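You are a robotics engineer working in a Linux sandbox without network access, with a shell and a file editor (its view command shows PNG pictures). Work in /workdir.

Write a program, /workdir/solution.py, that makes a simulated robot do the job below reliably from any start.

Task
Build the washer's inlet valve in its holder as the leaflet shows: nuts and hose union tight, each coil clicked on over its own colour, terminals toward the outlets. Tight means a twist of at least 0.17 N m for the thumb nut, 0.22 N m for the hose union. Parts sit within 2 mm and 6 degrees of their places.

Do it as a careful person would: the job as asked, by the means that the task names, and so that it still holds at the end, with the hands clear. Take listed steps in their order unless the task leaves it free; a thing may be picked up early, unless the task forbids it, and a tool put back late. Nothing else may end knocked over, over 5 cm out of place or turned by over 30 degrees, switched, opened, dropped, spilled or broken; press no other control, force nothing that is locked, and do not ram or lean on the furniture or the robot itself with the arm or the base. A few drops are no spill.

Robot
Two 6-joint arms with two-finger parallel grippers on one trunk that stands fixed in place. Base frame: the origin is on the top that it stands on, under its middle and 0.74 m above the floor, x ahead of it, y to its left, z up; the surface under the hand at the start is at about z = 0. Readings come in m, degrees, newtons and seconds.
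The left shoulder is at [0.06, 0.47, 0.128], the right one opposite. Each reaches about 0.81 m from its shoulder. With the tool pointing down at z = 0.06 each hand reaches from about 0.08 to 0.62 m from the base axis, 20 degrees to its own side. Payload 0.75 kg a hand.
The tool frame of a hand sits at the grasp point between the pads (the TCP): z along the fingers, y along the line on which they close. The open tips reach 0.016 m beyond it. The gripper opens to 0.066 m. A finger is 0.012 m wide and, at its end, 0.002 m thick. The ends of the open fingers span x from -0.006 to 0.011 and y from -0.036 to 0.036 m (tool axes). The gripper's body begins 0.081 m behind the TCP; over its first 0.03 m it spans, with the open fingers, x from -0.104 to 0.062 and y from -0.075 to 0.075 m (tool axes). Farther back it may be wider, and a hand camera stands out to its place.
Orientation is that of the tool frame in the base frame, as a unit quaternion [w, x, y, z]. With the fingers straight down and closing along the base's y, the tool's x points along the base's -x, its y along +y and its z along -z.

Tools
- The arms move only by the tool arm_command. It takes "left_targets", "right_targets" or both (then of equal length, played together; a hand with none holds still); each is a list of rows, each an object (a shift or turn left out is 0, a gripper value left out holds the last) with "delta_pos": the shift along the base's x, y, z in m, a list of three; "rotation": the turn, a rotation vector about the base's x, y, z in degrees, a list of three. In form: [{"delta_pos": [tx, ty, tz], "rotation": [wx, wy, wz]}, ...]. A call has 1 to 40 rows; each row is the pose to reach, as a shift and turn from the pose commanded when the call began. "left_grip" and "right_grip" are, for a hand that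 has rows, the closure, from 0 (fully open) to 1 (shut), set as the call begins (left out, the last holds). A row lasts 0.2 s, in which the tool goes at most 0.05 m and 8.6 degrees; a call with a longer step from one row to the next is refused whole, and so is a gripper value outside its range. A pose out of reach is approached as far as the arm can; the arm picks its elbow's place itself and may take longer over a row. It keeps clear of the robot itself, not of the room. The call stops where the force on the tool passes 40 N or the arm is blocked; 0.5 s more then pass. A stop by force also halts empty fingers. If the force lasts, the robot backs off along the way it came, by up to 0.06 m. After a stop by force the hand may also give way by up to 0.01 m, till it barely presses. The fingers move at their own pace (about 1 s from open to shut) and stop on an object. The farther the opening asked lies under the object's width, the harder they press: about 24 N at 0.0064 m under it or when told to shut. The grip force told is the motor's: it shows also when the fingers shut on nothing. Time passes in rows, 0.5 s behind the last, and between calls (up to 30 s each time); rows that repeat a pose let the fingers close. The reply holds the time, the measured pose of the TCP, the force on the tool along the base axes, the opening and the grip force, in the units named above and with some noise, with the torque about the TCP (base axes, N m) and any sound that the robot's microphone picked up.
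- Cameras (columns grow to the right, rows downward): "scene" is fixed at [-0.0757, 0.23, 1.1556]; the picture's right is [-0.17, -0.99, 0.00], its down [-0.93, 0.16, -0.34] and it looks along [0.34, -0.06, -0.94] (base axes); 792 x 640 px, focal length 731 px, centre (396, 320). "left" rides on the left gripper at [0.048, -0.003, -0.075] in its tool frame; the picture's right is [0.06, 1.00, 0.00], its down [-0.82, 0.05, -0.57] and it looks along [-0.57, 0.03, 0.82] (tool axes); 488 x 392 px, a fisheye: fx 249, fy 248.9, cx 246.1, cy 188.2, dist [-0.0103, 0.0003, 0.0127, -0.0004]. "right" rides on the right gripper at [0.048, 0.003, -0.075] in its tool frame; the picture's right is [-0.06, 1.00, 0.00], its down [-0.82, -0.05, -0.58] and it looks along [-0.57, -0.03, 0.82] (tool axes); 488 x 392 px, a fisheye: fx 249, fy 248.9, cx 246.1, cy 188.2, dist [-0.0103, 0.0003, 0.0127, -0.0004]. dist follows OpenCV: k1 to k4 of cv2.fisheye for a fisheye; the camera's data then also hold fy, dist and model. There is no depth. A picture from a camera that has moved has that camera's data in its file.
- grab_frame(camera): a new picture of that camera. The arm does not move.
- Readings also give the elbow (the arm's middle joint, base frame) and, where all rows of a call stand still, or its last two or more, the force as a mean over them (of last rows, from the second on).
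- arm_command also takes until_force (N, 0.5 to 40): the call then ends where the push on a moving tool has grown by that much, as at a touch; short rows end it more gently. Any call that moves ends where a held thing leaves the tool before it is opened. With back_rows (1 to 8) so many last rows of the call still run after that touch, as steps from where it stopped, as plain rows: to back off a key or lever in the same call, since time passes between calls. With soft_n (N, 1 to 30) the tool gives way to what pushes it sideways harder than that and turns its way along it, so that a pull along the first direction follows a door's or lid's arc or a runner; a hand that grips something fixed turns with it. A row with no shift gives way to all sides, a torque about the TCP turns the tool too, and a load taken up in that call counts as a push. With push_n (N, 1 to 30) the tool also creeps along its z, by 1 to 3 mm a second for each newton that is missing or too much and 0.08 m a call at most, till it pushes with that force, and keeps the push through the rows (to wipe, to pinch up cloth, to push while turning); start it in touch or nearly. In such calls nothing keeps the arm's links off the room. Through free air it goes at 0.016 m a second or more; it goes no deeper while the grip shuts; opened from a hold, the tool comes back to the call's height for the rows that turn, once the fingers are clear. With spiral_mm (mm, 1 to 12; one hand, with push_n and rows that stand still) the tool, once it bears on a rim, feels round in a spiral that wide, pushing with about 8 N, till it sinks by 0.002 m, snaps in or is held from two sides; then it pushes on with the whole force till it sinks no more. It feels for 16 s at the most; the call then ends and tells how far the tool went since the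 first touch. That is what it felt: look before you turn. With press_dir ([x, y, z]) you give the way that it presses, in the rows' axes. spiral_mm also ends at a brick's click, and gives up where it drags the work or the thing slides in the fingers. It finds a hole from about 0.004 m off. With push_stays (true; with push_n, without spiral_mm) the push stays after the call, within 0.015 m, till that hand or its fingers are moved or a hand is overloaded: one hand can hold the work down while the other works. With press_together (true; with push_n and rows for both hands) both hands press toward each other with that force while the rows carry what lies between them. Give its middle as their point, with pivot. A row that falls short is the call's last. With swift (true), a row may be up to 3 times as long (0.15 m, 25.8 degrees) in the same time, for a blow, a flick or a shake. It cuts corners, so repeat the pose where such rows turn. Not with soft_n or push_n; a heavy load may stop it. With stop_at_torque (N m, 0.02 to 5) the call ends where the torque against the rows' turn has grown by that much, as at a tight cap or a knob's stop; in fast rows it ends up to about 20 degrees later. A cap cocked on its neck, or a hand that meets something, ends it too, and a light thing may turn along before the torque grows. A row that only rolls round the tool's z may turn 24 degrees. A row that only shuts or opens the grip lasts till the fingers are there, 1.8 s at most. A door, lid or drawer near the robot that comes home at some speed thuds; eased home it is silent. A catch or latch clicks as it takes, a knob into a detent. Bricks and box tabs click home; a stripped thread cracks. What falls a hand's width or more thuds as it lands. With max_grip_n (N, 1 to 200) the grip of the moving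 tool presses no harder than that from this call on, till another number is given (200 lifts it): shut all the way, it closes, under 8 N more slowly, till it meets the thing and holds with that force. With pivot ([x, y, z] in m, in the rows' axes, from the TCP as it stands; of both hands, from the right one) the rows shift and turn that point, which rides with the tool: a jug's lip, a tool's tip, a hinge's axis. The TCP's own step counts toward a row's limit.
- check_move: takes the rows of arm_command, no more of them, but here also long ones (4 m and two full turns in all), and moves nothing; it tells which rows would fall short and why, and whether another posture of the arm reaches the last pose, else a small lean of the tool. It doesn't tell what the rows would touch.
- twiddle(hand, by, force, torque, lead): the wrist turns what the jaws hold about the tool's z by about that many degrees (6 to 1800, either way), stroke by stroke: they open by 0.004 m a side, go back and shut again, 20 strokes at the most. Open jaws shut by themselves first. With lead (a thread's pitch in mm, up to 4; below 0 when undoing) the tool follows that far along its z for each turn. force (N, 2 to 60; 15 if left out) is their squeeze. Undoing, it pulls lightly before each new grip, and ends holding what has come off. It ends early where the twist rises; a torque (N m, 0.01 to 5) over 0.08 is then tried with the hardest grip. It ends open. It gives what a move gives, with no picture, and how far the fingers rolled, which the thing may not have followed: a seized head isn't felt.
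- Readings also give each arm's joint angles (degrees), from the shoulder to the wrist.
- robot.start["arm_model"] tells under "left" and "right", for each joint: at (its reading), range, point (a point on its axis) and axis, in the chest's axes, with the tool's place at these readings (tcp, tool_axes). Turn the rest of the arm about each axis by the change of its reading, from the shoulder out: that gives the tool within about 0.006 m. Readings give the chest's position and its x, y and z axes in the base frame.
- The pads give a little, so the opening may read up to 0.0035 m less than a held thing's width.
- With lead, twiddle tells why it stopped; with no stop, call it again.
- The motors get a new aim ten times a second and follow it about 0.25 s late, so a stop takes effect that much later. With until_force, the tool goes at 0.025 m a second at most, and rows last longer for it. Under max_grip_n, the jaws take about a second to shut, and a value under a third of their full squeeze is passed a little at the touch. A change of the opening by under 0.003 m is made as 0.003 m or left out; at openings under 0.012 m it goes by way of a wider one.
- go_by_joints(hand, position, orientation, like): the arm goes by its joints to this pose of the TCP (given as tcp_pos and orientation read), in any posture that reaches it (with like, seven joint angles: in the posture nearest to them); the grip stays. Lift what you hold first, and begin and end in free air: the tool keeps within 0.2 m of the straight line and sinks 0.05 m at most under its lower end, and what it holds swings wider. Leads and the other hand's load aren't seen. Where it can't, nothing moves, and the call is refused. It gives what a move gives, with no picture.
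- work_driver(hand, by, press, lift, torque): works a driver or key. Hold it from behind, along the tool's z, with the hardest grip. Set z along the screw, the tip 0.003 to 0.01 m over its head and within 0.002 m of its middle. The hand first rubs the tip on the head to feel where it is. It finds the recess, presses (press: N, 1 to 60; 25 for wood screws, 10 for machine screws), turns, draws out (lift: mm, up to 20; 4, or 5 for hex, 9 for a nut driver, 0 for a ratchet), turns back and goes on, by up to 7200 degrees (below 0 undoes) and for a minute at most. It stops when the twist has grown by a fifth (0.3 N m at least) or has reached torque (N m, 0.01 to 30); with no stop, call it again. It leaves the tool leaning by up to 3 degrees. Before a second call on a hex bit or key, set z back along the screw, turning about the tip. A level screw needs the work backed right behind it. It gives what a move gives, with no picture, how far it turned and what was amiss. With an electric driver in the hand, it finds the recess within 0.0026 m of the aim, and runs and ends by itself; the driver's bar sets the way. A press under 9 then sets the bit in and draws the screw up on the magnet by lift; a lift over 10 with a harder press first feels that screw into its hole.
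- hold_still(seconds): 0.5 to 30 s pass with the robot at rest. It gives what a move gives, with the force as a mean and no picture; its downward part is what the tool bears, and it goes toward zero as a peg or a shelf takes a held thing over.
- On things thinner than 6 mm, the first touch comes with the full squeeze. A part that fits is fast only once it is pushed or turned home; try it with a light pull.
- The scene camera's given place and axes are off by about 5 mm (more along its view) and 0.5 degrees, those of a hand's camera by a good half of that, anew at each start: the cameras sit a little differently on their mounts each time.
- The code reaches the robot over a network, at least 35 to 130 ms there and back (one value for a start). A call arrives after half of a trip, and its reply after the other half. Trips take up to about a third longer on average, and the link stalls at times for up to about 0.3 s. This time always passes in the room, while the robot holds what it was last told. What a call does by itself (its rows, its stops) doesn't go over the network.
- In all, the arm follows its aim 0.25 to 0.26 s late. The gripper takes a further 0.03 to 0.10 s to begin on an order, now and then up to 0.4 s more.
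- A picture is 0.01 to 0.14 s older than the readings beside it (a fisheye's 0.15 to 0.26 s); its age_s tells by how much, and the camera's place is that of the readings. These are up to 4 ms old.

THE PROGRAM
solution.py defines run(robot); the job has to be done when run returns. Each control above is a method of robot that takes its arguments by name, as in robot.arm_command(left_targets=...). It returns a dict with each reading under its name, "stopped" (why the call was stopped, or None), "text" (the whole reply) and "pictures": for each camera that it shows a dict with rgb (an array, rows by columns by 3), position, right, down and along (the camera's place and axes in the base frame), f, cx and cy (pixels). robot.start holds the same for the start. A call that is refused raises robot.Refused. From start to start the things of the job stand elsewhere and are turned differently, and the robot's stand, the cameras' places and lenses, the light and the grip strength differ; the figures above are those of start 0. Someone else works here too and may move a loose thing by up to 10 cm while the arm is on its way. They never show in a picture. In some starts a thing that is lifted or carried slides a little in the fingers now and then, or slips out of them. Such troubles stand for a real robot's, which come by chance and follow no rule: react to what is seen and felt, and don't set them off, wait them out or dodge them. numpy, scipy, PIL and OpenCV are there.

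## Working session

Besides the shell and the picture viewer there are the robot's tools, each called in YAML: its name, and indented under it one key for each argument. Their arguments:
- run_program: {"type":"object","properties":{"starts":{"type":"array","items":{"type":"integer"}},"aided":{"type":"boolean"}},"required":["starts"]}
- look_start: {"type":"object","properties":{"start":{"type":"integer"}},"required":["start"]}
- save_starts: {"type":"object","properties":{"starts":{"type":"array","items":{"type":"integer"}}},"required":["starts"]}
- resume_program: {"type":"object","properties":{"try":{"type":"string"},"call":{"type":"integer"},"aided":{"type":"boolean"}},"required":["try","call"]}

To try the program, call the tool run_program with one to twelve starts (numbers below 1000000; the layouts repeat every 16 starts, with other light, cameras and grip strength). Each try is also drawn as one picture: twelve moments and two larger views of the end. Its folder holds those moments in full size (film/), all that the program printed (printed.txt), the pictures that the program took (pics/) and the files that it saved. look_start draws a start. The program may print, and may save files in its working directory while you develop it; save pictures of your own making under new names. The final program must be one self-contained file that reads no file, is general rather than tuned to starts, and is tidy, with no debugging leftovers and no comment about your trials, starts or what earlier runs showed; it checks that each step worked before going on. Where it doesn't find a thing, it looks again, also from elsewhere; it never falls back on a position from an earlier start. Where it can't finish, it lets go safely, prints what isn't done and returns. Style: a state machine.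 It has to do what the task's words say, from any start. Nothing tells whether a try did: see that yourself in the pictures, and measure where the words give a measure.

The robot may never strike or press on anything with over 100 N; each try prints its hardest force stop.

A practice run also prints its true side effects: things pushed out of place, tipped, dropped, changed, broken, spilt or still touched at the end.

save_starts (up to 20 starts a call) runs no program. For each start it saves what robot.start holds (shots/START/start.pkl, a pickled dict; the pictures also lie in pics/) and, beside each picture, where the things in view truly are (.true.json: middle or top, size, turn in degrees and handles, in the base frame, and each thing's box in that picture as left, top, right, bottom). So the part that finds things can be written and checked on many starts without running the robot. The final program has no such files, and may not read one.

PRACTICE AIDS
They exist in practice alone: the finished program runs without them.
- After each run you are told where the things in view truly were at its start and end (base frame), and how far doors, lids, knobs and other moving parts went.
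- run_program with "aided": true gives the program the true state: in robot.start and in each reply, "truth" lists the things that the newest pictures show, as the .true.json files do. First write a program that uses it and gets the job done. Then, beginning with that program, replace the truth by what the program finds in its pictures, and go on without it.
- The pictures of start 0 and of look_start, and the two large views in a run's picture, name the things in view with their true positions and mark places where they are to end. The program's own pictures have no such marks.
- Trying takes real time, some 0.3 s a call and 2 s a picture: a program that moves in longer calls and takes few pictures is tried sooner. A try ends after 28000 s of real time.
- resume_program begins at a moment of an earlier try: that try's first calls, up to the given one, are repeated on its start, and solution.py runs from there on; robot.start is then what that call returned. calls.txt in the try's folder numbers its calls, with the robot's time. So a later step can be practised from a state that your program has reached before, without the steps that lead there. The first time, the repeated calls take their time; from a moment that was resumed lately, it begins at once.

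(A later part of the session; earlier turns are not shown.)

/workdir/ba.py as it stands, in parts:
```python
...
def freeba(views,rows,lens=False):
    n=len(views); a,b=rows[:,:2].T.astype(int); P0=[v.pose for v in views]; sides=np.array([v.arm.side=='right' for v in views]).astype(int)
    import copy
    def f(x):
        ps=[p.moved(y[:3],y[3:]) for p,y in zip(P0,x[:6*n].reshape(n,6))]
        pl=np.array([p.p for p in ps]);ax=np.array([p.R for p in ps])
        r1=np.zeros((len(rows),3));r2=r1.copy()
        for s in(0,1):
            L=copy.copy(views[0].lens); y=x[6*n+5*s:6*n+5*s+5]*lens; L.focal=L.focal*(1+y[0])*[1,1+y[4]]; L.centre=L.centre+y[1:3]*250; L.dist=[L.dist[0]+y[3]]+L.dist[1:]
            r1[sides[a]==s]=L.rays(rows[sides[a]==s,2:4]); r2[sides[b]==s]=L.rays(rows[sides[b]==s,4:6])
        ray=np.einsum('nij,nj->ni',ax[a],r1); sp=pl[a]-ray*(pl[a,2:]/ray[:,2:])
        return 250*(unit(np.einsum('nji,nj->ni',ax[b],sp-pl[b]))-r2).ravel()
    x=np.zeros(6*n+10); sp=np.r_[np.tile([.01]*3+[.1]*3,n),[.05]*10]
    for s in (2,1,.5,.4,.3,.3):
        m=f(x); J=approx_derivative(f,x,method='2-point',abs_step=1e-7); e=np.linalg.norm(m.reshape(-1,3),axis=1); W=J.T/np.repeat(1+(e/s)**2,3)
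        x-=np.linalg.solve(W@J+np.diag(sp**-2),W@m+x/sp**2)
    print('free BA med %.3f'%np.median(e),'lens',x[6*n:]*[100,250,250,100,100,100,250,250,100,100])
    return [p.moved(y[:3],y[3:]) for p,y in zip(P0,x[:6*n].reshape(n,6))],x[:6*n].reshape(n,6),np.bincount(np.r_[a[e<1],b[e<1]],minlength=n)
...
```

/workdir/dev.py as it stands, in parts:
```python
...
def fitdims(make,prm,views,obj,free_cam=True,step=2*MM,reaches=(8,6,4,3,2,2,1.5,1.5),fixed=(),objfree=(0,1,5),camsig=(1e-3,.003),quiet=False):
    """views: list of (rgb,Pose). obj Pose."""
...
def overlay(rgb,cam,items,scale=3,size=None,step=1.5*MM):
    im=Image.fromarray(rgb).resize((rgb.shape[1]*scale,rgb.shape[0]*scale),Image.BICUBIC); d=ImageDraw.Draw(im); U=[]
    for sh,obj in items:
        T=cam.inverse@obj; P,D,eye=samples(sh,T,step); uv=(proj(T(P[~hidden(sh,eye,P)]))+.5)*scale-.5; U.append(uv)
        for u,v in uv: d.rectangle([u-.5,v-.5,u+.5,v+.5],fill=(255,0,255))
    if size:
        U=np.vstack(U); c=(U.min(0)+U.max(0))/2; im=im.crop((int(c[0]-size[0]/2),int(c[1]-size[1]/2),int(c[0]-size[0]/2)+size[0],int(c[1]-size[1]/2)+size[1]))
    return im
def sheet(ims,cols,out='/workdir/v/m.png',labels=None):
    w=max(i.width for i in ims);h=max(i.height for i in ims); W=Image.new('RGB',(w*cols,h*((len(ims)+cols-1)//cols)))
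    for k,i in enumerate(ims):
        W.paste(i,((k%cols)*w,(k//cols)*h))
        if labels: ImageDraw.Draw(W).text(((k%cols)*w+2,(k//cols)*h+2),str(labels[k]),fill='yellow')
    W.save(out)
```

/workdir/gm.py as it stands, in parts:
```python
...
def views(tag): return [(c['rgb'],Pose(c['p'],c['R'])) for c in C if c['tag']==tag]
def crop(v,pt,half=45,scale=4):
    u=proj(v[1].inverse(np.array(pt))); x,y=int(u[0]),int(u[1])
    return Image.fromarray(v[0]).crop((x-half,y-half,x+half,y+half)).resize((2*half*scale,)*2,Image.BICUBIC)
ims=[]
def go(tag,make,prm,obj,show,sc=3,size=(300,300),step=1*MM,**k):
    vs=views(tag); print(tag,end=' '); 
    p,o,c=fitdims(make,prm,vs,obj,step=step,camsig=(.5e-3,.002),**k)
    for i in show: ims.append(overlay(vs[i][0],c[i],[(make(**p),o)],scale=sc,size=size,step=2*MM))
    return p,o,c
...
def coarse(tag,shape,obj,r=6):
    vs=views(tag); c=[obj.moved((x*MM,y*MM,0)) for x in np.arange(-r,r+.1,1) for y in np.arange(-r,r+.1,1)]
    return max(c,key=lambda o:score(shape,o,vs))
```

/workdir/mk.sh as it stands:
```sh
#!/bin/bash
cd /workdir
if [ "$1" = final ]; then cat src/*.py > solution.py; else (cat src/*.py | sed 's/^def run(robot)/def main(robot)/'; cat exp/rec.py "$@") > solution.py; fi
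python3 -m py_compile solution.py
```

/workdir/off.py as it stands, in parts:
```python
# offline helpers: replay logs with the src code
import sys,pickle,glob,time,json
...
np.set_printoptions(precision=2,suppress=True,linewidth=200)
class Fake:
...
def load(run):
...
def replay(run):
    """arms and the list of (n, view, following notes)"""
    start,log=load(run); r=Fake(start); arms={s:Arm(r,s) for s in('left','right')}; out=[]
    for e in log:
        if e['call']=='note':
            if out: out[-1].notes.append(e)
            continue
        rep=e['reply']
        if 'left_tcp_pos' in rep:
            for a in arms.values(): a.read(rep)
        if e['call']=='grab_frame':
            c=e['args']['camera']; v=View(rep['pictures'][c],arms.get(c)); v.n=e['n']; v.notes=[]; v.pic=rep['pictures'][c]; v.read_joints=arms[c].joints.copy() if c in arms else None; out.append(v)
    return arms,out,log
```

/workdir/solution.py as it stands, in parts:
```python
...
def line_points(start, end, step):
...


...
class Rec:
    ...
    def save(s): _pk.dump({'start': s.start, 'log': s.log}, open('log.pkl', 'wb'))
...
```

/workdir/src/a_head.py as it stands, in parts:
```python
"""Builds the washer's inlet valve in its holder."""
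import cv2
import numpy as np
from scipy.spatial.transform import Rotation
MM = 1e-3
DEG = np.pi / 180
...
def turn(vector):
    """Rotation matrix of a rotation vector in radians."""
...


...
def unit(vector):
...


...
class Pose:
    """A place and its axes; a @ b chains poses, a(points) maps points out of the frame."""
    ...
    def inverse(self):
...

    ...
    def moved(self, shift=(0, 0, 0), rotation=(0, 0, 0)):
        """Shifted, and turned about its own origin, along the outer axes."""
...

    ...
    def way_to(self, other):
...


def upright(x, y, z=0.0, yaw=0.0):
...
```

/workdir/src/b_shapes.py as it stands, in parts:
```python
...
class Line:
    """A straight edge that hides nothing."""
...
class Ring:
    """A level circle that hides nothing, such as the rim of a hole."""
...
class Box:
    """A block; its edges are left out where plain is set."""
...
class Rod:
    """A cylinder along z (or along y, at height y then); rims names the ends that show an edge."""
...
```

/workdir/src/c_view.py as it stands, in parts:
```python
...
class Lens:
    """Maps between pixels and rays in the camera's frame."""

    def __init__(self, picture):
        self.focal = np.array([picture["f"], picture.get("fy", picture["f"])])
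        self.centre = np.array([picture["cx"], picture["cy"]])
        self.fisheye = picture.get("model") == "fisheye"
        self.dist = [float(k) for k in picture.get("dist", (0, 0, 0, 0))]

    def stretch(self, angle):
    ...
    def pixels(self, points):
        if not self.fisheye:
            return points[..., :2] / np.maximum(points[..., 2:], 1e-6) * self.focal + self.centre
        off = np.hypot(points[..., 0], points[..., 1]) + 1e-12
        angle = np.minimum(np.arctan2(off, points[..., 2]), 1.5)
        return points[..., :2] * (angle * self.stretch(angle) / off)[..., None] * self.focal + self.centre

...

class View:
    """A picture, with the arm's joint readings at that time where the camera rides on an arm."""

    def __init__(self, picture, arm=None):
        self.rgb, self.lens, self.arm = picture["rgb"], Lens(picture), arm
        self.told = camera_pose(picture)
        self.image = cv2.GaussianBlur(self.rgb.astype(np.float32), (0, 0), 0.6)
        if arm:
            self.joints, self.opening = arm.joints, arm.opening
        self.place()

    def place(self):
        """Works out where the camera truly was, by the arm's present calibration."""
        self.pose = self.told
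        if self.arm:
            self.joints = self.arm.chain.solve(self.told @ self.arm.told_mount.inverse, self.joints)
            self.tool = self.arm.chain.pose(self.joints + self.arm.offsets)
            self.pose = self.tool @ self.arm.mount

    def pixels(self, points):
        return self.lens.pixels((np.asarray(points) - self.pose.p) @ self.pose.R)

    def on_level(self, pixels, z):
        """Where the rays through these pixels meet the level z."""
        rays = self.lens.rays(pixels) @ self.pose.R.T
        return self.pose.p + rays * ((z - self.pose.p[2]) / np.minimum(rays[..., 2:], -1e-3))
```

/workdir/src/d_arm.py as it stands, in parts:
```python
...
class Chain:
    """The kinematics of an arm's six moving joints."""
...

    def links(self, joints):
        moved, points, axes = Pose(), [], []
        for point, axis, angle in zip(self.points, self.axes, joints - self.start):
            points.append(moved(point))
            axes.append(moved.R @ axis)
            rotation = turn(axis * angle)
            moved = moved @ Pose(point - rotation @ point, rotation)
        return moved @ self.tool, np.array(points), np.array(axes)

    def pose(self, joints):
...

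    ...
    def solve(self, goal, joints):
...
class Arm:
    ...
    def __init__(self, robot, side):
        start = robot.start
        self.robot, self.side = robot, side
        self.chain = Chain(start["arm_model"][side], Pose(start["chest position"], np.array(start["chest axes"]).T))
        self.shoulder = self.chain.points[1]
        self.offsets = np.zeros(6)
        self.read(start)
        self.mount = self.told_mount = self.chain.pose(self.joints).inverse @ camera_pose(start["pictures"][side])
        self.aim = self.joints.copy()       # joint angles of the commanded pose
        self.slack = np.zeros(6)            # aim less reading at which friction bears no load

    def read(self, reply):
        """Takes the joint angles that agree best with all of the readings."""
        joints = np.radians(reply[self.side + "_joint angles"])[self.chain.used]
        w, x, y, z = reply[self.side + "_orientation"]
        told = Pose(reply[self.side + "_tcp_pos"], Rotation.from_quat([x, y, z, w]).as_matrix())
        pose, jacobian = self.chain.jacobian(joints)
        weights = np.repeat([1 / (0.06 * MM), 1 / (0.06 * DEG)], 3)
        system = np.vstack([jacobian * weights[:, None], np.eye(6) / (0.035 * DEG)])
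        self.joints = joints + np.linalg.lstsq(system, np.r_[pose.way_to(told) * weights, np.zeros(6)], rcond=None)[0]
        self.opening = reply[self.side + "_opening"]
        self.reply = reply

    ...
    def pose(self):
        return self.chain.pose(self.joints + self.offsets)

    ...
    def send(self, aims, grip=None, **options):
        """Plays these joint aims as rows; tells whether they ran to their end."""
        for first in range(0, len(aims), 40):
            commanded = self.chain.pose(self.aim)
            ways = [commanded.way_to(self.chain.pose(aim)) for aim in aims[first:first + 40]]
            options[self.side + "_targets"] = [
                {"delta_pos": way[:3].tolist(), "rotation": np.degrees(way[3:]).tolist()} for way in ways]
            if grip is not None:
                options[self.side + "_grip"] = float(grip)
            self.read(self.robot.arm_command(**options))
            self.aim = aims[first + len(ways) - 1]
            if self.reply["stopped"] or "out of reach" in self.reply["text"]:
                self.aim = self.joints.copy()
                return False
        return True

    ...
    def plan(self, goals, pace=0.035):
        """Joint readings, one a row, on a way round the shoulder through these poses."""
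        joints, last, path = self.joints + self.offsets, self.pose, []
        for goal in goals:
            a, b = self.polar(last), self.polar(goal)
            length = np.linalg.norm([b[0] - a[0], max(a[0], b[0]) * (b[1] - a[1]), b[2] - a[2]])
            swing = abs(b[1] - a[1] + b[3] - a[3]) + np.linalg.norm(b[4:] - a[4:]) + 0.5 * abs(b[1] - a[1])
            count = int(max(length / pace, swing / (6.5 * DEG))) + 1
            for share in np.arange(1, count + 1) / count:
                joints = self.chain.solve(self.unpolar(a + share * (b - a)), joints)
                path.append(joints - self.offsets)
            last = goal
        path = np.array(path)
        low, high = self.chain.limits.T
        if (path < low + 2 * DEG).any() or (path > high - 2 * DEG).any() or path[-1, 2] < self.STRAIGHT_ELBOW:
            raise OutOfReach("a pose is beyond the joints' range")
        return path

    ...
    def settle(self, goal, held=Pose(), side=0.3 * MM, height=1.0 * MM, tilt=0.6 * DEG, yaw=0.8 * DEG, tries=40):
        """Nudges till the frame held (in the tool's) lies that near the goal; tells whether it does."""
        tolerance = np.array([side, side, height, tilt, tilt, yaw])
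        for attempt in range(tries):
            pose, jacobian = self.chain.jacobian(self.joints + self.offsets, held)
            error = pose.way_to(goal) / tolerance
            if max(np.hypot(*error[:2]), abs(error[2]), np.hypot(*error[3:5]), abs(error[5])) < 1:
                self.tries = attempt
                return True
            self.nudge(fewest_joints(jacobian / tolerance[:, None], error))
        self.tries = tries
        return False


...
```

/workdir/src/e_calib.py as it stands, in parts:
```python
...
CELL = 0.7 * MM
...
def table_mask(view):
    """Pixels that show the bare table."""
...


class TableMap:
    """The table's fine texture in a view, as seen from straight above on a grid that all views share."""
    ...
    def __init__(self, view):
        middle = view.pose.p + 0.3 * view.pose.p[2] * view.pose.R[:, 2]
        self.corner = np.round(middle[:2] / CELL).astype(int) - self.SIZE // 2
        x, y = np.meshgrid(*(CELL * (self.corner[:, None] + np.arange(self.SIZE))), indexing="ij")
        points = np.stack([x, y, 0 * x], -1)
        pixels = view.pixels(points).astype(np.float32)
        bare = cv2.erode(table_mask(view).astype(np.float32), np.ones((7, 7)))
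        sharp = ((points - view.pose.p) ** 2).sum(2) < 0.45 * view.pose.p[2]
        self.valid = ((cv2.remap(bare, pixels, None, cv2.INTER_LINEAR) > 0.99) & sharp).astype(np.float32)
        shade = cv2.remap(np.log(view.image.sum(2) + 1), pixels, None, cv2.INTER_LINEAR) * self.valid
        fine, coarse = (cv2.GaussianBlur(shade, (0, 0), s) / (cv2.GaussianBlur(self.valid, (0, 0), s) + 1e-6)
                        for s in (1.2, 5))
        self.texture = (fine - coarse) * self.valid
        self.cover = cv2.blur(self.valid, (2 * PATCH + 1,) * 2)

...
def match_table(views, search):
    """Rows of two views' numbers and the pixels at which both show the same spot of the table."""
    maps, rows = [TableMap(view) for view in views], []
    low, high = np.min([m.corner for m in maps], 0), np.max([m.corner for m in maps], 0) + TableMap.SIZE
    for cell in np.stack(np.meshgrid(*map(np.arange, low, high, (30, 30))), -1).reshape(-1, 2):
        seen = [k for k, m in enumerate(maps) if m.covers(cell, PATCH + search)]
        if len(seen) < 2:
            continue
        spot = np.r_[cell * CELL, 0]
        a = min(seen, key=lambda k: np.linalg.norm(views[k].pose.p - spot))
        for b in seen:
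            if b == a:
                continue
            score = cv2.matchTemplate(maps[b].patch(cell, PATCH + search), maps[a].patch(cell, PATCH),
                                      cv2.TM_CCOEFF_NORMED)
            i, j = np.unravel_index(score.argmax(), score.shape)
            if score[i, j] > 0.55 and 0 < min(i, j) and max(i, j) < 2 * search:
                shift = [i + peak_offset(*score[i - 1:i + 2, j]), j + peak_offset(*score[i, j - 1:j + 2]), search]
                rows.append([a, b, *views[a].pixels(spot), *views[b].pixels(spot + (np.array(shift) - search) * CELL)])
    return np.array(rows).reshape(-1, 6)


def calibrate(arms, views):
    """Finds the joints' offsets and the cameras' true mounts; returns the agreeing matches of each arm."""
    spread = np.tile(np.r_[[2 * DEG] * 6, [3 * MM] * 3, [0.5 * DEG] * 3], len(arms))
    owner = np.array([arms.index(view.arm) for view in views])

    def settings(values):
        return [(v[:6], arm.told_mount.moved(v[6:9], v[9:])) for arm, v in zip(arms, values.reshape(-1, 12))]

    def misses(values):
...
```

View /workdir/v/m.png

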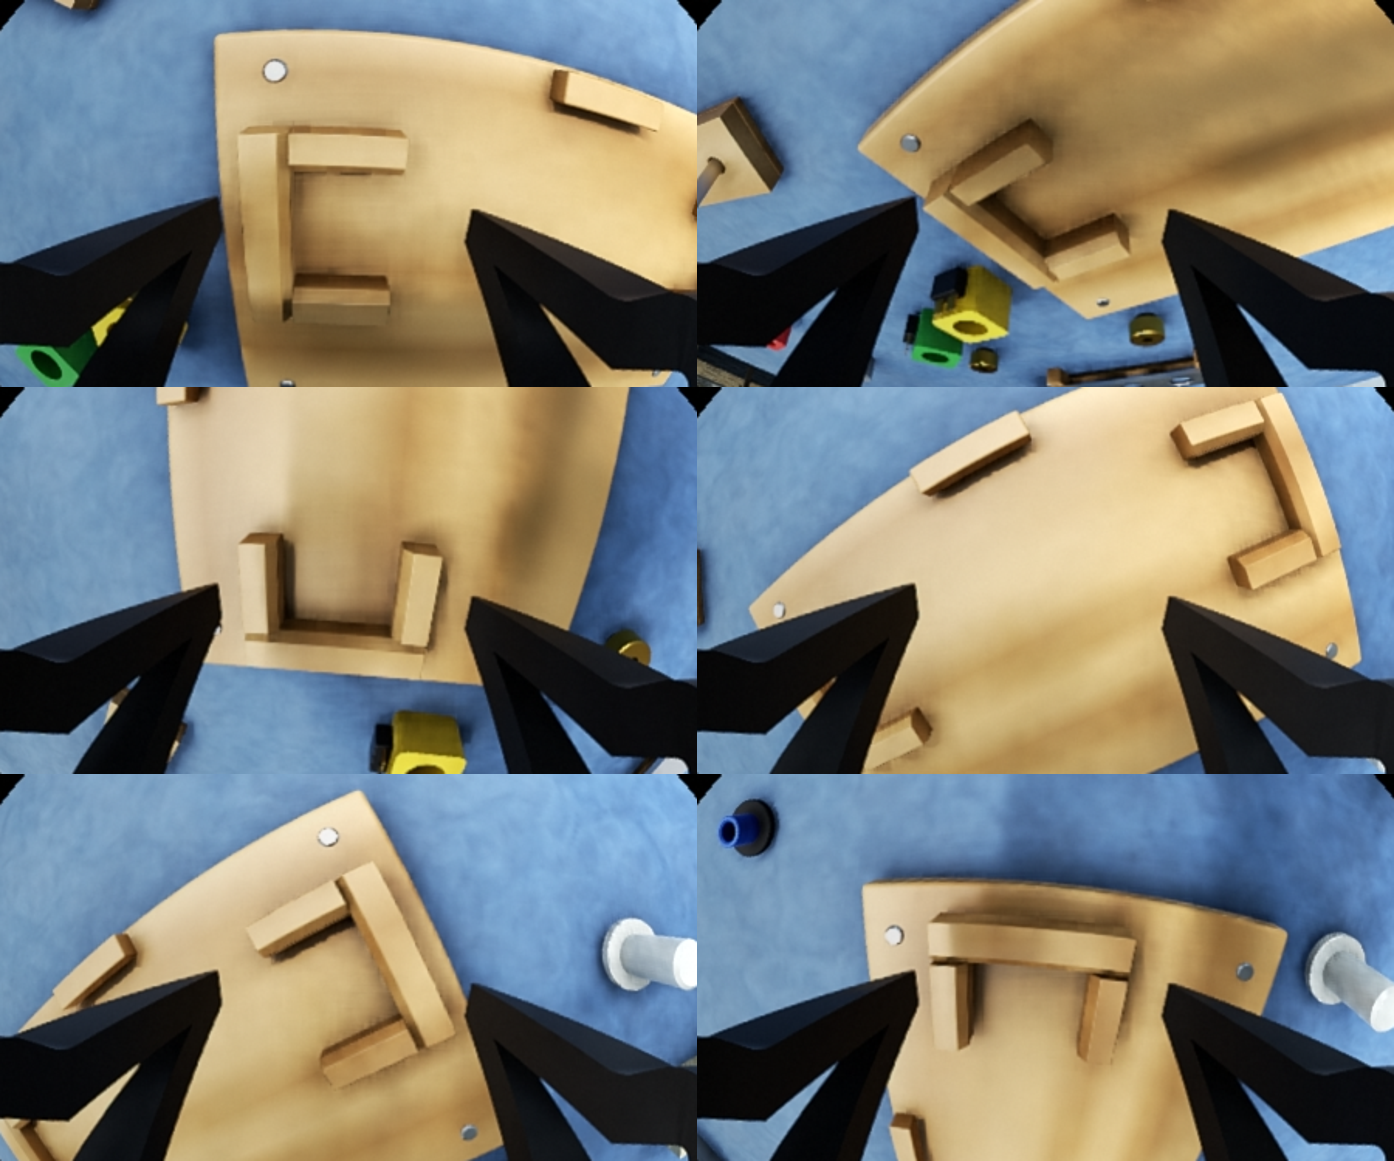

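```bash
cd /workdir && cat > t.py <<'EOF'
from gm import *
R2=(5,4,3,3,2,2,1.5,1.5,1.5)
def rect(x0,x1,y0,y1,z): return [Line((x0,y0,z),(x1,y0,z)),Line((x0,y1,z),(x1,y1,z)),Line((x0,y0,z),(x0,y1,z)),Line((x1,y0,z),(x1,y1,z))]
def holder(L,W,H,sx,sy,sr,sz,c,h,xi,xo,yl,xe,xs,yi,yo,kx,k0,k1,kh):
    S=[Box((-L,L),(-W,W),(0,H))]+[Ring(sr,sz,x=a*sx,y=b*sy) for a in(-1,1) for b in(-1,1)]
    for a in(-1,1):
        S+=rect(a*xi,a*xo,c-yl,c+yl,h)
        for b in(-1,1): S+=rect(a*xs,a*xe,c+b*yi,c+b*yo,h)
    return S+rect(-kx,kx,k0,k1,kh)
p=dict(L=117,W=72,H=12,sx=100,sy=60,sr=3,sz=12.5,c=-13,h=22,xi=98,xo=107,yl=31,xe=95,xs=65,yi=22,yo=30,kx=20,k0=-70,k1=-62,kh=22)
o=coarse('holder',holder(**p)[:5],upright(.304,.0765,0,-90*DEG),4)
go('holder',holder,p,o,(0,3,6,13),sc=2,size=(700,480),reaches=R2,step=2*MM)
for k,i in enumerate((0,3,6,13)):
    pass
vs=views('holder'); p,o,c=fitdims(holder,p,vs,o,step=2*MM,camsig=(.3e-3,.001),reaches=R2,quiet=True)
sheet([overlay(vs[i][0],c[i],[(holder(**p),o)],scale=2,step=2*MM).crop((150,0,850,450)) for i in(0,3,6,13)],2)
EOF
python3 t.py
```

```text
holder {'L': 117.98, 'W': 72.83, 'H': 10.83, 'sx': 100.44, 'sy': 60.5, 'sr': 2.92, 'sz': 11.67, 'c': -14.99, 'h': 24.49, 'xi': 97.77, 'xo': 108.13, 'yl': 29.93, 'xe': 94.7, 'xs': 64.24, 'yi': 21.53, 'yo': 29.91, 'kx': 19.88, 'k0': -70.9, 'k1': -61.26, 'kh': 21.35} obj [306.76  80.03   0.  ] -89.66 mad 0.13
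```

View /workdir/v/m.png

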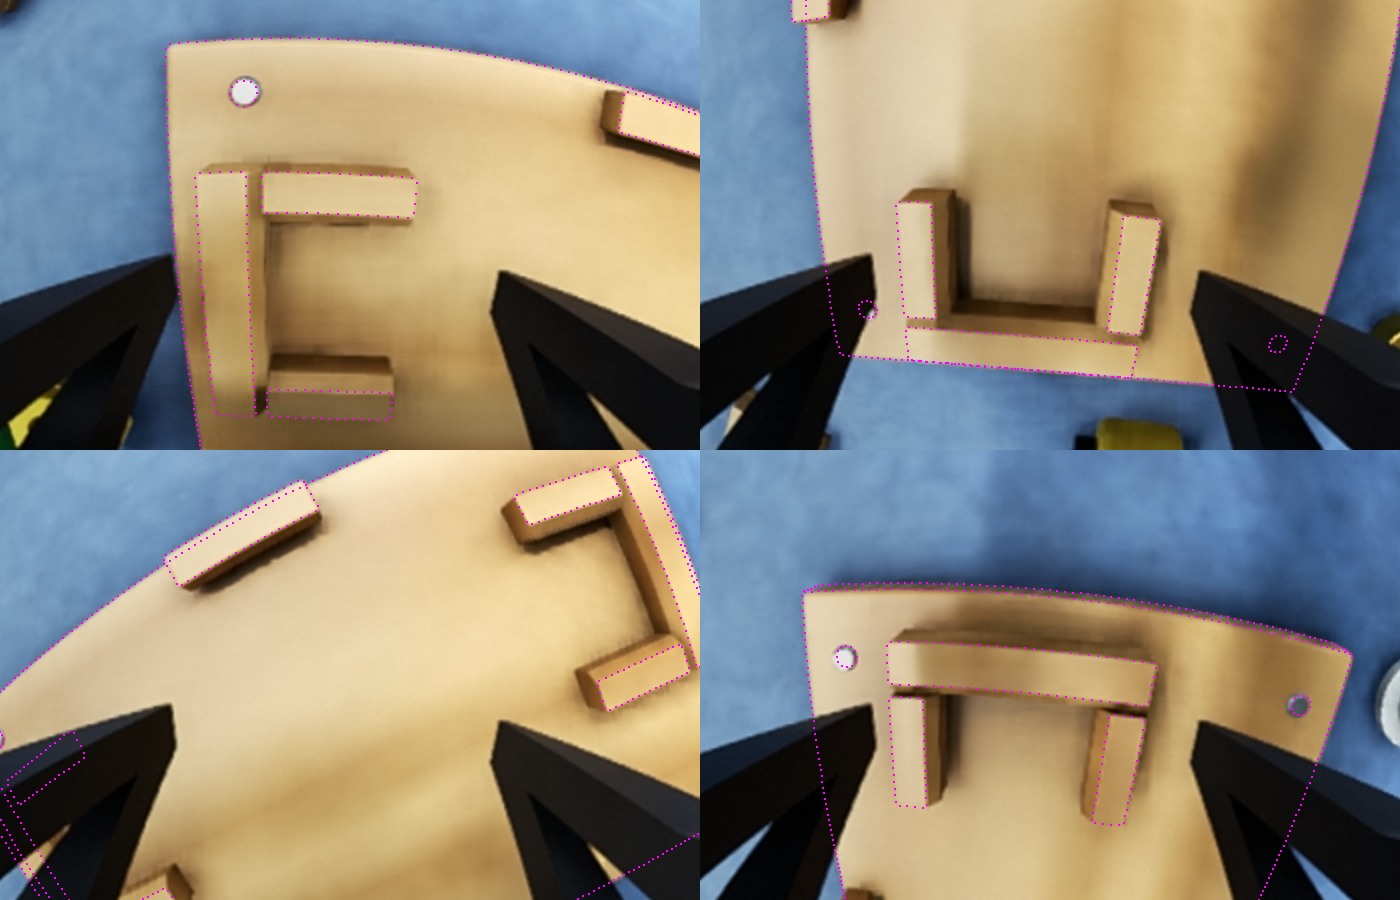

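```bash
cd /workdir && cat > t.py <<'EOF'
from gm import *
R2=(4,3,3,2,2,1.5,1.5,1.5)
def body(L,W,H,p,rb,zb,xs,pw,ph,rs,hs,aw,ay,ah,iy,ir,ii,ih,oz,orr,oy,o2,oy2):
    S=[Box((-L,L),(-W,W),(0,H)),Box((-aw,aw),(W,ay),(0,ah)),Rod(ir,(ah,ih),y=iy,rims=(1,)),Ring(ii,ih,y=iy)]
    for k in(-1,0,1): S+=[Ring(rb,H,x=k*p),Rod(orr,(-W,-oy),x=k*p,y=oz,along_y=True,rims=(1,)),Rod(o2,(-oy,-oy2),x=k*p,y=oz,along_y=True,rims=(1,))]
    for k in(-1,1): S+=[Box((k*xs-pw,k*xs+pw),(-pw,pw),(H,ph)),Rod(rs,(ph,hs),x=k*xs,rims=(1,))]
    return S
p=dict(L=94,W=18,H=24,p=40,rb=12.2,zb=15,xs=80,pw=12,ph=27.5,rs=3,hs=47,aw=16,ay=77,ah=18,iy=63,ir=13.2,ii=9.5,ih=43,oz=9,orr=6.6,oy=25.5,o2=5.6,oy2=40)
p,o,c=go('body',body,p,coarse('body',body(**p),upright(.416,.3705,0,-92*DEG),3),(),reaches=R2,step=2*MM)
vs=views('body')
for i in (1,3,6,7):
    ims.append(overlay(vs[i][0],c[i],[([Ring(12,z) for z in(16,24)],o)],scale=6,size=(330,330),step=4*MM))
for i in (1,2,6,7):
    ims.append(overlay(vs[i][0],c[i],[([Ring(9.5,43,y=62.5),Ring(13.2,43,y=62.5),Ring(13.2,18,y=62.5)],o)],scale=4,size=(330,330),step=4*MM))
m=lambda R,z1,r,H:[Rod(R,(4,z1),rims=(1,),sides=False),Rod(r,(z1,H))]; q=dict(R=15,z1=9,r=8.6,H=41); p,o,c=go('tube',m,q,coarse('tube',m(**q),upright(.328,.275),3),(),reaches=R2); vs=views('tube')
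for i in(3,4): ims.append(overlay(vs[i][0],c[i],[([Rod(15,(5,9)),Rod(11.6,(0,5),rims=(0,))],o)],scale=6,size=(330,330),step=3*MM))
m=lambda R,r,H,ri:[Rod(R,(0,3),rims=(0,)),Rod(r,(3,H),rims=(1,)),Ring(ri,H)]; q=dict(R=11.5,r=6,H=15.5,ri=4); p,o,c=go('dia',m,q,coarse('dia',m(**q),upright(.177,.224),3),(),reaches=R2); vs=views('dia')
for i in(4,): ims.append(overlay(((vs[i][0]/255.)**.5*255).astype(np.uint8),c[i],[([Rod(11.5,(0,3)),Rod(6,(3,16))],o)],scale=7,size=(330,330),step=3*MM))
m=lambda R,z0,r,H,ri,rb:[Rod(rb,(0,z0),rims=(0,)),Rod(R,(z0-1.5,z0),rims=(1,),sides=False),Rod(r,(z0,H)),Ring(ri,H)]; q=dict(R=12,z0=15.5,r=6,H=27,ri=3.6,rb=8.7); p,o,c=go('strainer',m,q,coarse('strainer',m(**q),upright(.19,.314),3),(),reaches=R2); vs=views('strainer')
for i in(3,): ims.append(overlay(vs[i][0],c[i],[(m(**p),o)],scale=6,size=(330,330),step=3*MM))
sheet(ims,4)
EOF
python3 t.py
```

```text
body {'L': 94.83, 'W': 18.31, 'H': 22.45, 'p': 40.22, 'rb': 12.2, 'zb': 15.0, 'xs': 80.98, 'pw': 12.05, 'ph': 26.18, 'rs': 2.99, 'hs': 45.57, 'aw': 15.95, 'ay': 77.26, 'ah': 16.07, 'iy': 62.3, 'ir': 13.0, 'ii': 9.39, 'ih': 43.93, 'oz': 8.12, 'orr': 6.66, 'oy': 25.48, 'o2': 5.54, 'oy2': 40.19} obj [416.84 372.02   0.  ] -92.12 mad 0.23
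tube {'R': 15.07, 'z1': 8.33, 'r': 8.76, 'H': 40.44} obj [328.39 275.68  -0.  ] 0.01 mad 0.21
dia {'R': 11.42, 'r': 5.98, 'H': 14.82, 'ri': 3.97} obj [178.34 223.19   0.  ] -0.02 mad 0.22
strainer {'R': 11.97, 'z0': 15.47, 'r': 6.0, 'H': 26.62, 'ri': 3.58, 'rb': 8.51} obj [190.43 313.34   0.  ] 0.0 mad 0.29
```

View /workdir/v/m.png

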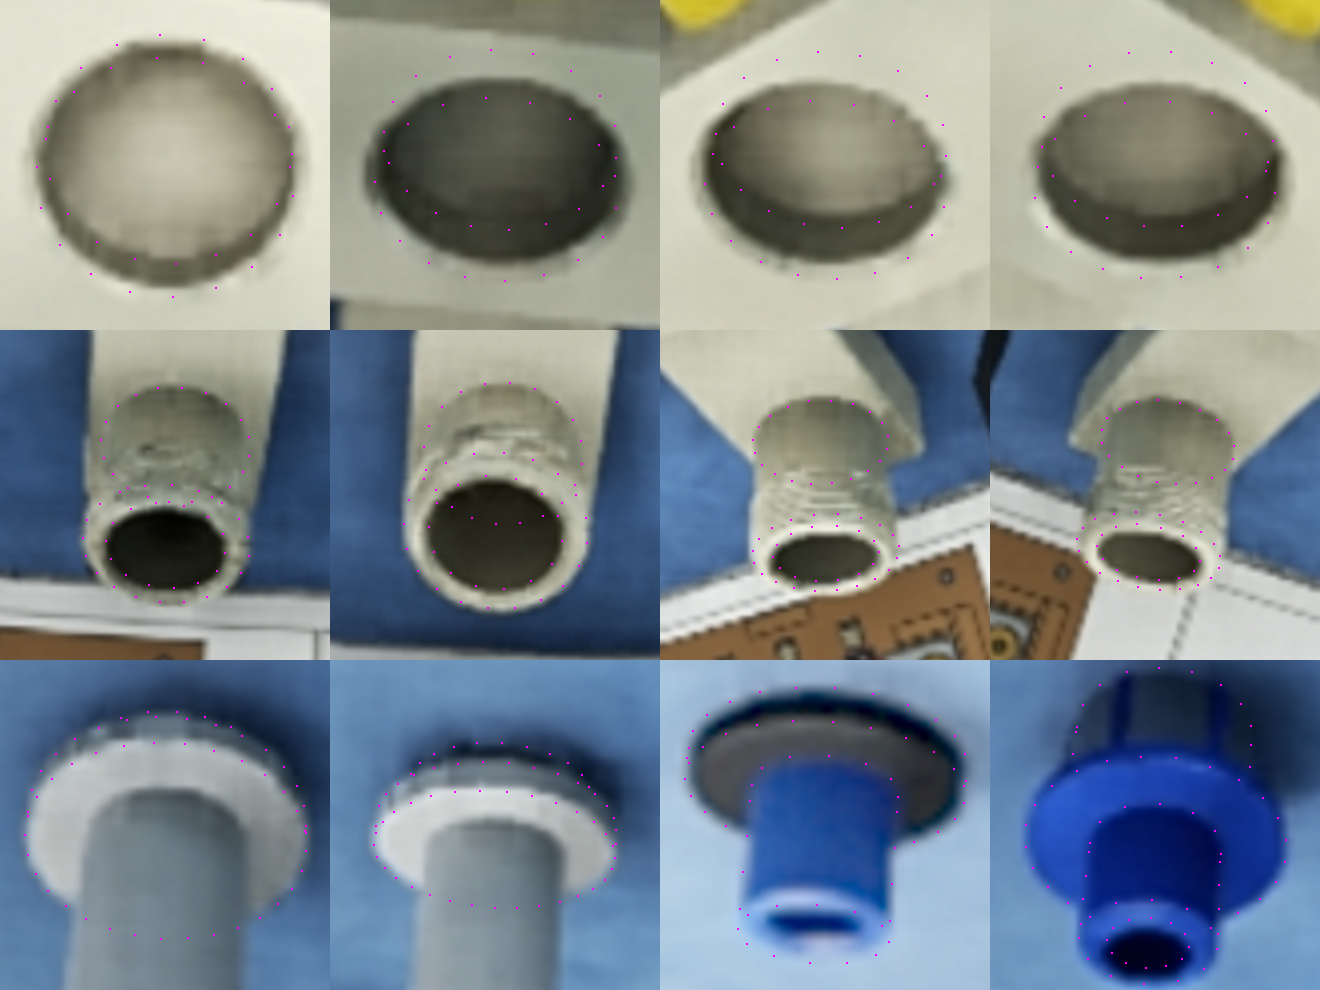

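```bash
cd /workdir
python3 - <<'EOF'
s=open('src/c_view.py').read()
a=s.index('class View:')
s=s[:a]+'''FINGER = ([(-0.6, 0, 16.5), (7.9, 0, 16.5), (7.9, 1.2, 16.5), (15.5, 23, -28), (15.5, 60, -28), (0, 70, -90),
           (-40, 0, -110), (-26.5, 6, -56), (-7, 0.3, -2)],
          [(27.5, 5.5, -46), (29.5, 21, -49), (27, 26, -56), (0, 50, -90), (0, 5.5, -90)])     # outlines, in mm


class View:
    """A picture of a hand's camera, with the arm's readings at that time."""

    def __init__(self, picture, arm):
        self.arm, self.joints, self.opening = arm, arm.joints, arm.opening
        self.lens, self.rgb = Lens(picture), picture["rgb"]
        self.place()

    def place(self):
        """Works out where the camera truly was, by the arm's present calibration."""
        self.tool = self.arm.chain.pose(self.joints)
        self.pose = self.tool @ self.arm.mount
        self.__dict__.pop("clear", None)

    @cached_property
    def image(self):
        return cv2.GaussianBlur(self.rgb.astype(np.float32), (0, 0), 0.6)

    @cached_property
    def clear(self):
        """1 where neither a finger nor the lens's rim hides the scene."""
        mask = np.zeros(self.rgb.shape[:2], np.uint8)
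        cv2.circle(mask, tuple(int(c) for c in self.lens.centre), int(1.04 * self.lens.focal[0]), 1, -1)
        for outline in FINGER:
            corners = np.array(outline) * MM + (0, self.opening / 2, 0)
            points = np.vstack([line_points(a, b, 3 * MM)[0] for a, b in zip(corners, np.roll(corners, -1, 0))])
            for side in (-1, 1):
                pixels = self.lens.pixels(self.arm.mount.inverse(points * (1, side, 1)))
                cv2.fillPoly(mask, [pixels.round().astype(np.int32)], 0)
        return cv2.erode(mask, np.ones((7, 7)), borderValue=0).astype(np.float32)

    def pixels(self, points):
        return self.lens.pixels((np.asarray(points) - self.pose.p) @ self.pose.R)


def sample(image, pixels, how=cv2.INTER_LINEAR):
    """An image's values at a table of pixels (rows by columns by 2)."""
    return cv2.remap(image, pixels.astype(np.float32), None, how)
'''
s=s.replace('''        self.focal = np.array([picture["f"], picture.get("fy", picture["f"])])
        self.centre = np.array([picture["cx"], picture["cy"]])
        self.fisheye = picture.get("model") == "fisheye"
        self.dist = [float(k) for k in picture.get("dist", (0, 0, 0, 0))]
''','''        self.focal = np.array([picture["f"], picture["fy"]])
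        self.centre = np.array([picture["cx"], picture["cy"]])
        self.dist = [float(k) for k in picture["dist"]]
''').replace('''        if not self.fisheye:
            return points[..., :2] / np.maximum(points[..., 2:], 1e-6) * self.focal + self.centre
''','').replace('''        if not self.fisheye:
            return unit(np.concatenate([flat, np.ones_like(flat[..., :1])], -1))
''','').replace('"""Maps between pixels and rays in the camera\'s frame."""','"""Maps between a fisheye\'s pixels and rays in the camera\'s frame."""')
open('src/c_view.py','w').write(s)
s=open('src/a_head.py').read()
s=s.replace('import cv2\n','import copy\nfrom functools import cached_property\n\nimport cv2\n')
open('src/a_head.py','w').write(s)

s=open('src/d_arm.py').read()
s=s.replace('''    def links(self, joints):''','''    def corrected(self, offsets, shift, lean):
        """The same arm with its joints reading low by offsets, and its foot shifted and leaning."""
        shoulder = Pose(self.points[1])
        foot = shoulder.moved(shift, lean) @ shoulder.inverse
        other = copy.copy(self)
        other.start, other.points = self.start - offsets, foot(self.points)
        other.axes, other.tool = self.axes @ foot.R.T, foot @ self.tool
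        return other

    def links(self, joints):''')
s=s.replace('''        self.chain = Chain(start["arm_model"][side], Pose(start["chest position"], np.array(start["chest axes"]).T))
        self.shoulder = self.chain.points[1]
        self.offsets = np.zeros(6)
''','''        chest = Pose(start["chest position"], np.array(start["chest axes"]).T)
        self.chain = self.told = Chain(start["arm_model"][side], chest)
        self.shoulder = self.told.points[1]
''')
s=s.replace('self.mount = self.told_mount = self.chain.pose(self.joints).inverse','self.mount = self.told_mount = self.pose.inverse')
s=s.replace('pose, jacobian = self.chain.jacobian(joints)\n        weights','pose, jacobian = self.told.jacobian(joints)\n        weights')
s=s.replace('return self.chain.pose(self.joints + self.offsets)','return self.chain.pose(self.joints)')
s=s.replace('commanded = self.chain.pose(self.aim)','commanded = self.told.pose(self.aim)').replace('commanded.way_to(self.chain.pose(aim))','commanded.way_to(self.told.pose(aim))')
s=s.replace('joints, last, path = self.joints + self.offsets, self.pose, []','joints, last, path = self.joints, self.pose, []').replace('path.append(joints - self.offsets)','path.append(joints)').replace('self.chain.jacobian(self.joints + self.offsets, held)','self.chain.jacobian(self.joints, held)')
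open('src/d_arm.py','w').write(s)

s=open('src/e_calib.py').read()
a=s.index('def calibrate(')
s=s[:a]+'''def match_equations(poses, pairs, rays, scale):
    """Normal equations for small moves of the cameras that bring matched rays together, and the misses in pixels."""
    places, axes = np.array([pose.p for pose in poses]), np.array([pose.R for pose in poses])

    def misses(moves):
        p = [places[pairs[:, k]] + moves[6 * k:6 * k + 3] for k in (0, 1)]
        R = [(turn(moves[6 * k + 3:6 * k + 6]) @ axes)[pairs[:, k]] for k in (0, 1)]
        ray = np.einsum("nij,nj->ni", R[0], rays[:, 0])
        spots = p[0] - ray * (p[0][:, 2:] / ray[:, 2:])
        return 250 * (unit(np.einsum("nji,nj->ni", R[1], spots - p[1])) - rays[:, 1])

    miss = misses(np.zeros(12))
    slopes = np.stack([(misses(1e-6 * e) - miss) / 1e-6 for e in np.eye(12)], -1)
    jacobian = np.zeros((len(pairs), 3, len(poses), 6))
    for k in (0, 1):
        jacobian[np.arange(len(pairs)), :, pairs[:, k]] = slopes[..., 6 * k:6 * k + 6]
    jacobian, size = jacobian.reshape(miss.size, -1), np.linalg.norm(miss, axis=1)
    weighted = jacobian.T / np.repeat(0.3 ** 2 * (1 + (size / scale) ** 2), 3)
    return weighted @ jacobian, weighted @ miss.ravel(), size


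ARM_ERRORS = np.r_[[2 * DEG] * 6, [1.5 * MM] * 3, [0.3 * DEG] * 2, [3 * MM] * 3, [0.3 * DEG] * 3]
READING_ERRORS = np.repeat([0.15 * MM, 0.05 * DEG], 3)


def with_errors(arm, errors):
    """The chain and the camera's mount under errors of the joints, of the foot and of the mount."""
    chain = arm.told.corrected(errors[:6], errors[6:9], np.r_[errors[9:11], 0])
    return chain, arm.told_mount.moved(errors[11:14], errors[14:])


def calibrate(arms, views):
    """Corrects the arms' chains and mounts so that all views agree; returns each arm's count of good matches."""
    count = len(ARM_ERRORS)
    owner = np.array([arms.index(view.arm) for view in views])
    spread = np.r_[np.tile(ARM_ERRORS, len(arms)), np.tile(READING_ERRORS, len(views))]
    values = np.zeros(len(spread))
    errors, wobble = values[:count * len(arms)].reshape(-1, count), values[count * len(arms):].reshape(-1, 6)

    def cameras(change):
        settings = [with_errors(arm, own + change) for arm, own in zip(arms, errors)]
        return [settings[k][0].pose(view.joints) @ settings[k][1] for view, k in zip(views, owner)]

    for search, noise in ((48, 1.5), (10, 0.7), (4, 0.4)):
        pairs, rays = match_table(views, search)
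        if len(pairs) < 30:
            return [0] * len(arms)
        poses = cameras(0)
        effect = np.zeros((len(views), 6, len(arms), count))
        for column, change in enumerate(1e-6 * np.eye(count)):
            effect[np.arange(len(views)), :, owner, column] = [a.way_to(b) / 1e-6 for a, b in zip(poses, cameras(change))]
        effect = np.hstack([effect.reshape(wobble.size, -1), np.eye(wobble.size)])
        for scale in np.geomspace(search / 2, noise, 10):
            poses = [pose.moved(way[:3], way[3:]) for pose, way in zip(cameras(0), wobble)]
            normal, pull, size = match_equations(poses, pairs, rays, scale)
            values -= np.linalg.solve(effect.T @ normal @ effect + np.diag(spread ** -2),
                                      effect.T @ pull + values / spread ** 2)
        for arm, own in zip(arms, errors):
            arm.chain, arm.mount = with_errors(arm, own)
        for view in views:
            view.place()
    calibrate.info = errors, wobble, size  # DEV
    return [int(((size < 1) & (owner[pairs] == k).all(1)).sum()) for k in range(len(arms))]
'''
s=s.replace('''"""Rows of two views' numbers and the pixels at which both show the same spot of the table."""
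    maps, rows = [TableMap(view) for view in views], []''','''"""Pairs of views, and their pairs of rays, that show the same spot of the table."""
    maps, pairs, rays = [TableMap(view) for view in views], [], []''')
s=s.replace('''                rows.append([a, b, *views[a].pixels(spot), *views[b].pixels(spot + (np.array(shift) - search) * CELL)])
    return np.array(rows).reshape(-1, 6)''','''                pairs.append((a, b))
                rays.append((views[a].pose.inverse(spot), views[b].pose.inverse(spot + (np.array(shift) - search) * CELL)))
    return np.array(pairs), unit(np.array(rays).reshape(-1, 2, 3))''')
s=s.replace('''        pixels = view.pixels(points).astype(np.float32)
        bare = cv2.erode(table_mask(view).astype(np.float32), np.ones((7, 7)))''','''        pixels = view.pixels(points)
        bare = cv2.erode(table_mask(view).astype(np.float32), np.ones((7, 7))) * view.clear''').replace('cv2.remap(bare, pixels, None, cv2.INTER_LINEAR)','sample(bare, pixels)').replace('cv2.remap(np.log(view.image.sum(2) + 1), pixels, None, cv2.INTER_LINEAR)','sample(np.log(view.image.sum(2) + 1), pixels)')
open('src/e_calib.py','w').write(s)
s=open('off.py').read()
s=s.replace("if e['call']=='grab_frame':","if e['call']=='grab_frame' and e['args']['camera']!='scene':").replace("; v.read_joints=arms[c].joints.copy() if c in arms else None","")
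open('off.py','w').write(s)
EOF
sed -i 's/cat src\/\*.py > solution.py/cat src\/*.py | grep -v "# DEV" > solution.py/' mk.sh
cat > t.py <<'EOF'
from off import *
from PIL import Image,ImageDraw
a1,V1,_=replay('010');a2,V2,_=replay('011')
V=[v for v in V1+V2 if v.notes and v.notes[0]['kind']=='cal']; L,R=a1['left'],a2['right']
t=time.time(); print(calibrate([L,R],V),time.time()-t); e,w,size=calibrate.info
for y in e: print(np.degrees(y[:6]),y[6:9]*1000,np.degrees(y[9:11]),y[11:14]*1000,np.degrees(y[14:]))
print(np.median(size),w[:,:3].std(0)*1000,np.degrees(w[:,3:].std(0)))
SL=[(.28,.08,.16,0,0),(.24,.2,.14,-60,-10),(.25,.33,.13,0,0),(.24,.3,.11,-90,10),(.16,.25,.1,-30,15),(.1,.24,.13,-90,0),(.12,.24,.11,-150,0),(.2,.2,.1,60,0),(.24,.25,.1,10,-20),(.27,.4,.11,-50,0),(.36,.05,.1,-40,10),(.3,-.02,.12,-110,0),(.36,.0,.08,20,0)]
x,y=np.meshgrid(np.arange(.7,-.12,-.002),np.arange(.62,-.45,-.002),indexing='ij'); G=np.stack([x,y,0*x+.01],-1)
c=sum(sample(v.clear,v.pixels(G))*(np.linalg.norm(G-v.pose.p,axis=2)<.36) for v in V)
im=Image.fromarray(cv2.applyColorMap((np.clip(c,0,8)*31).astype(np.uint8),cv2.COLORMAP_JET)[...,::-1].copy()); d=ImageDraw.Draw(im)
for s in range(16):
    for t in json.load(open(f'shots/{s}/pics/000_scene.true.json'))['things']:
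        u,v=(.62-t['centre'][1])/.002,(.7-t['centre'][0])/.002; d.ellipse([u-1.5,v-1.5,u+1.5,v+1.5],fill='white' if t['name'] not in('valve body','clamp plate') else 'black')
im.resize((im.width*3//2,im.height*3//2)).save('v/m.png')
EOF
python3 t.py
```

```text
[485, 408] 5.129111289978027
[-0.96 -0.27  0.08  2.12  0.06 -1.21] [ 0.05  0.45 -0.23] [-0.14  0.18] [-3.27  2.25 -0.11] [-0.15 -0.23  0.01]
[ 0.61 -0.08  0.19 -1.01 -1.63  4.06] [-0.05 -0.45 -0.  ] [-0.07  0.01] [-2.46 -1.61  2.26] [ 0.05 -0.04  0.1 ]
0.18626423326403638 [0.03 0.05 0.07] [0.02 0.02 0.03]
```

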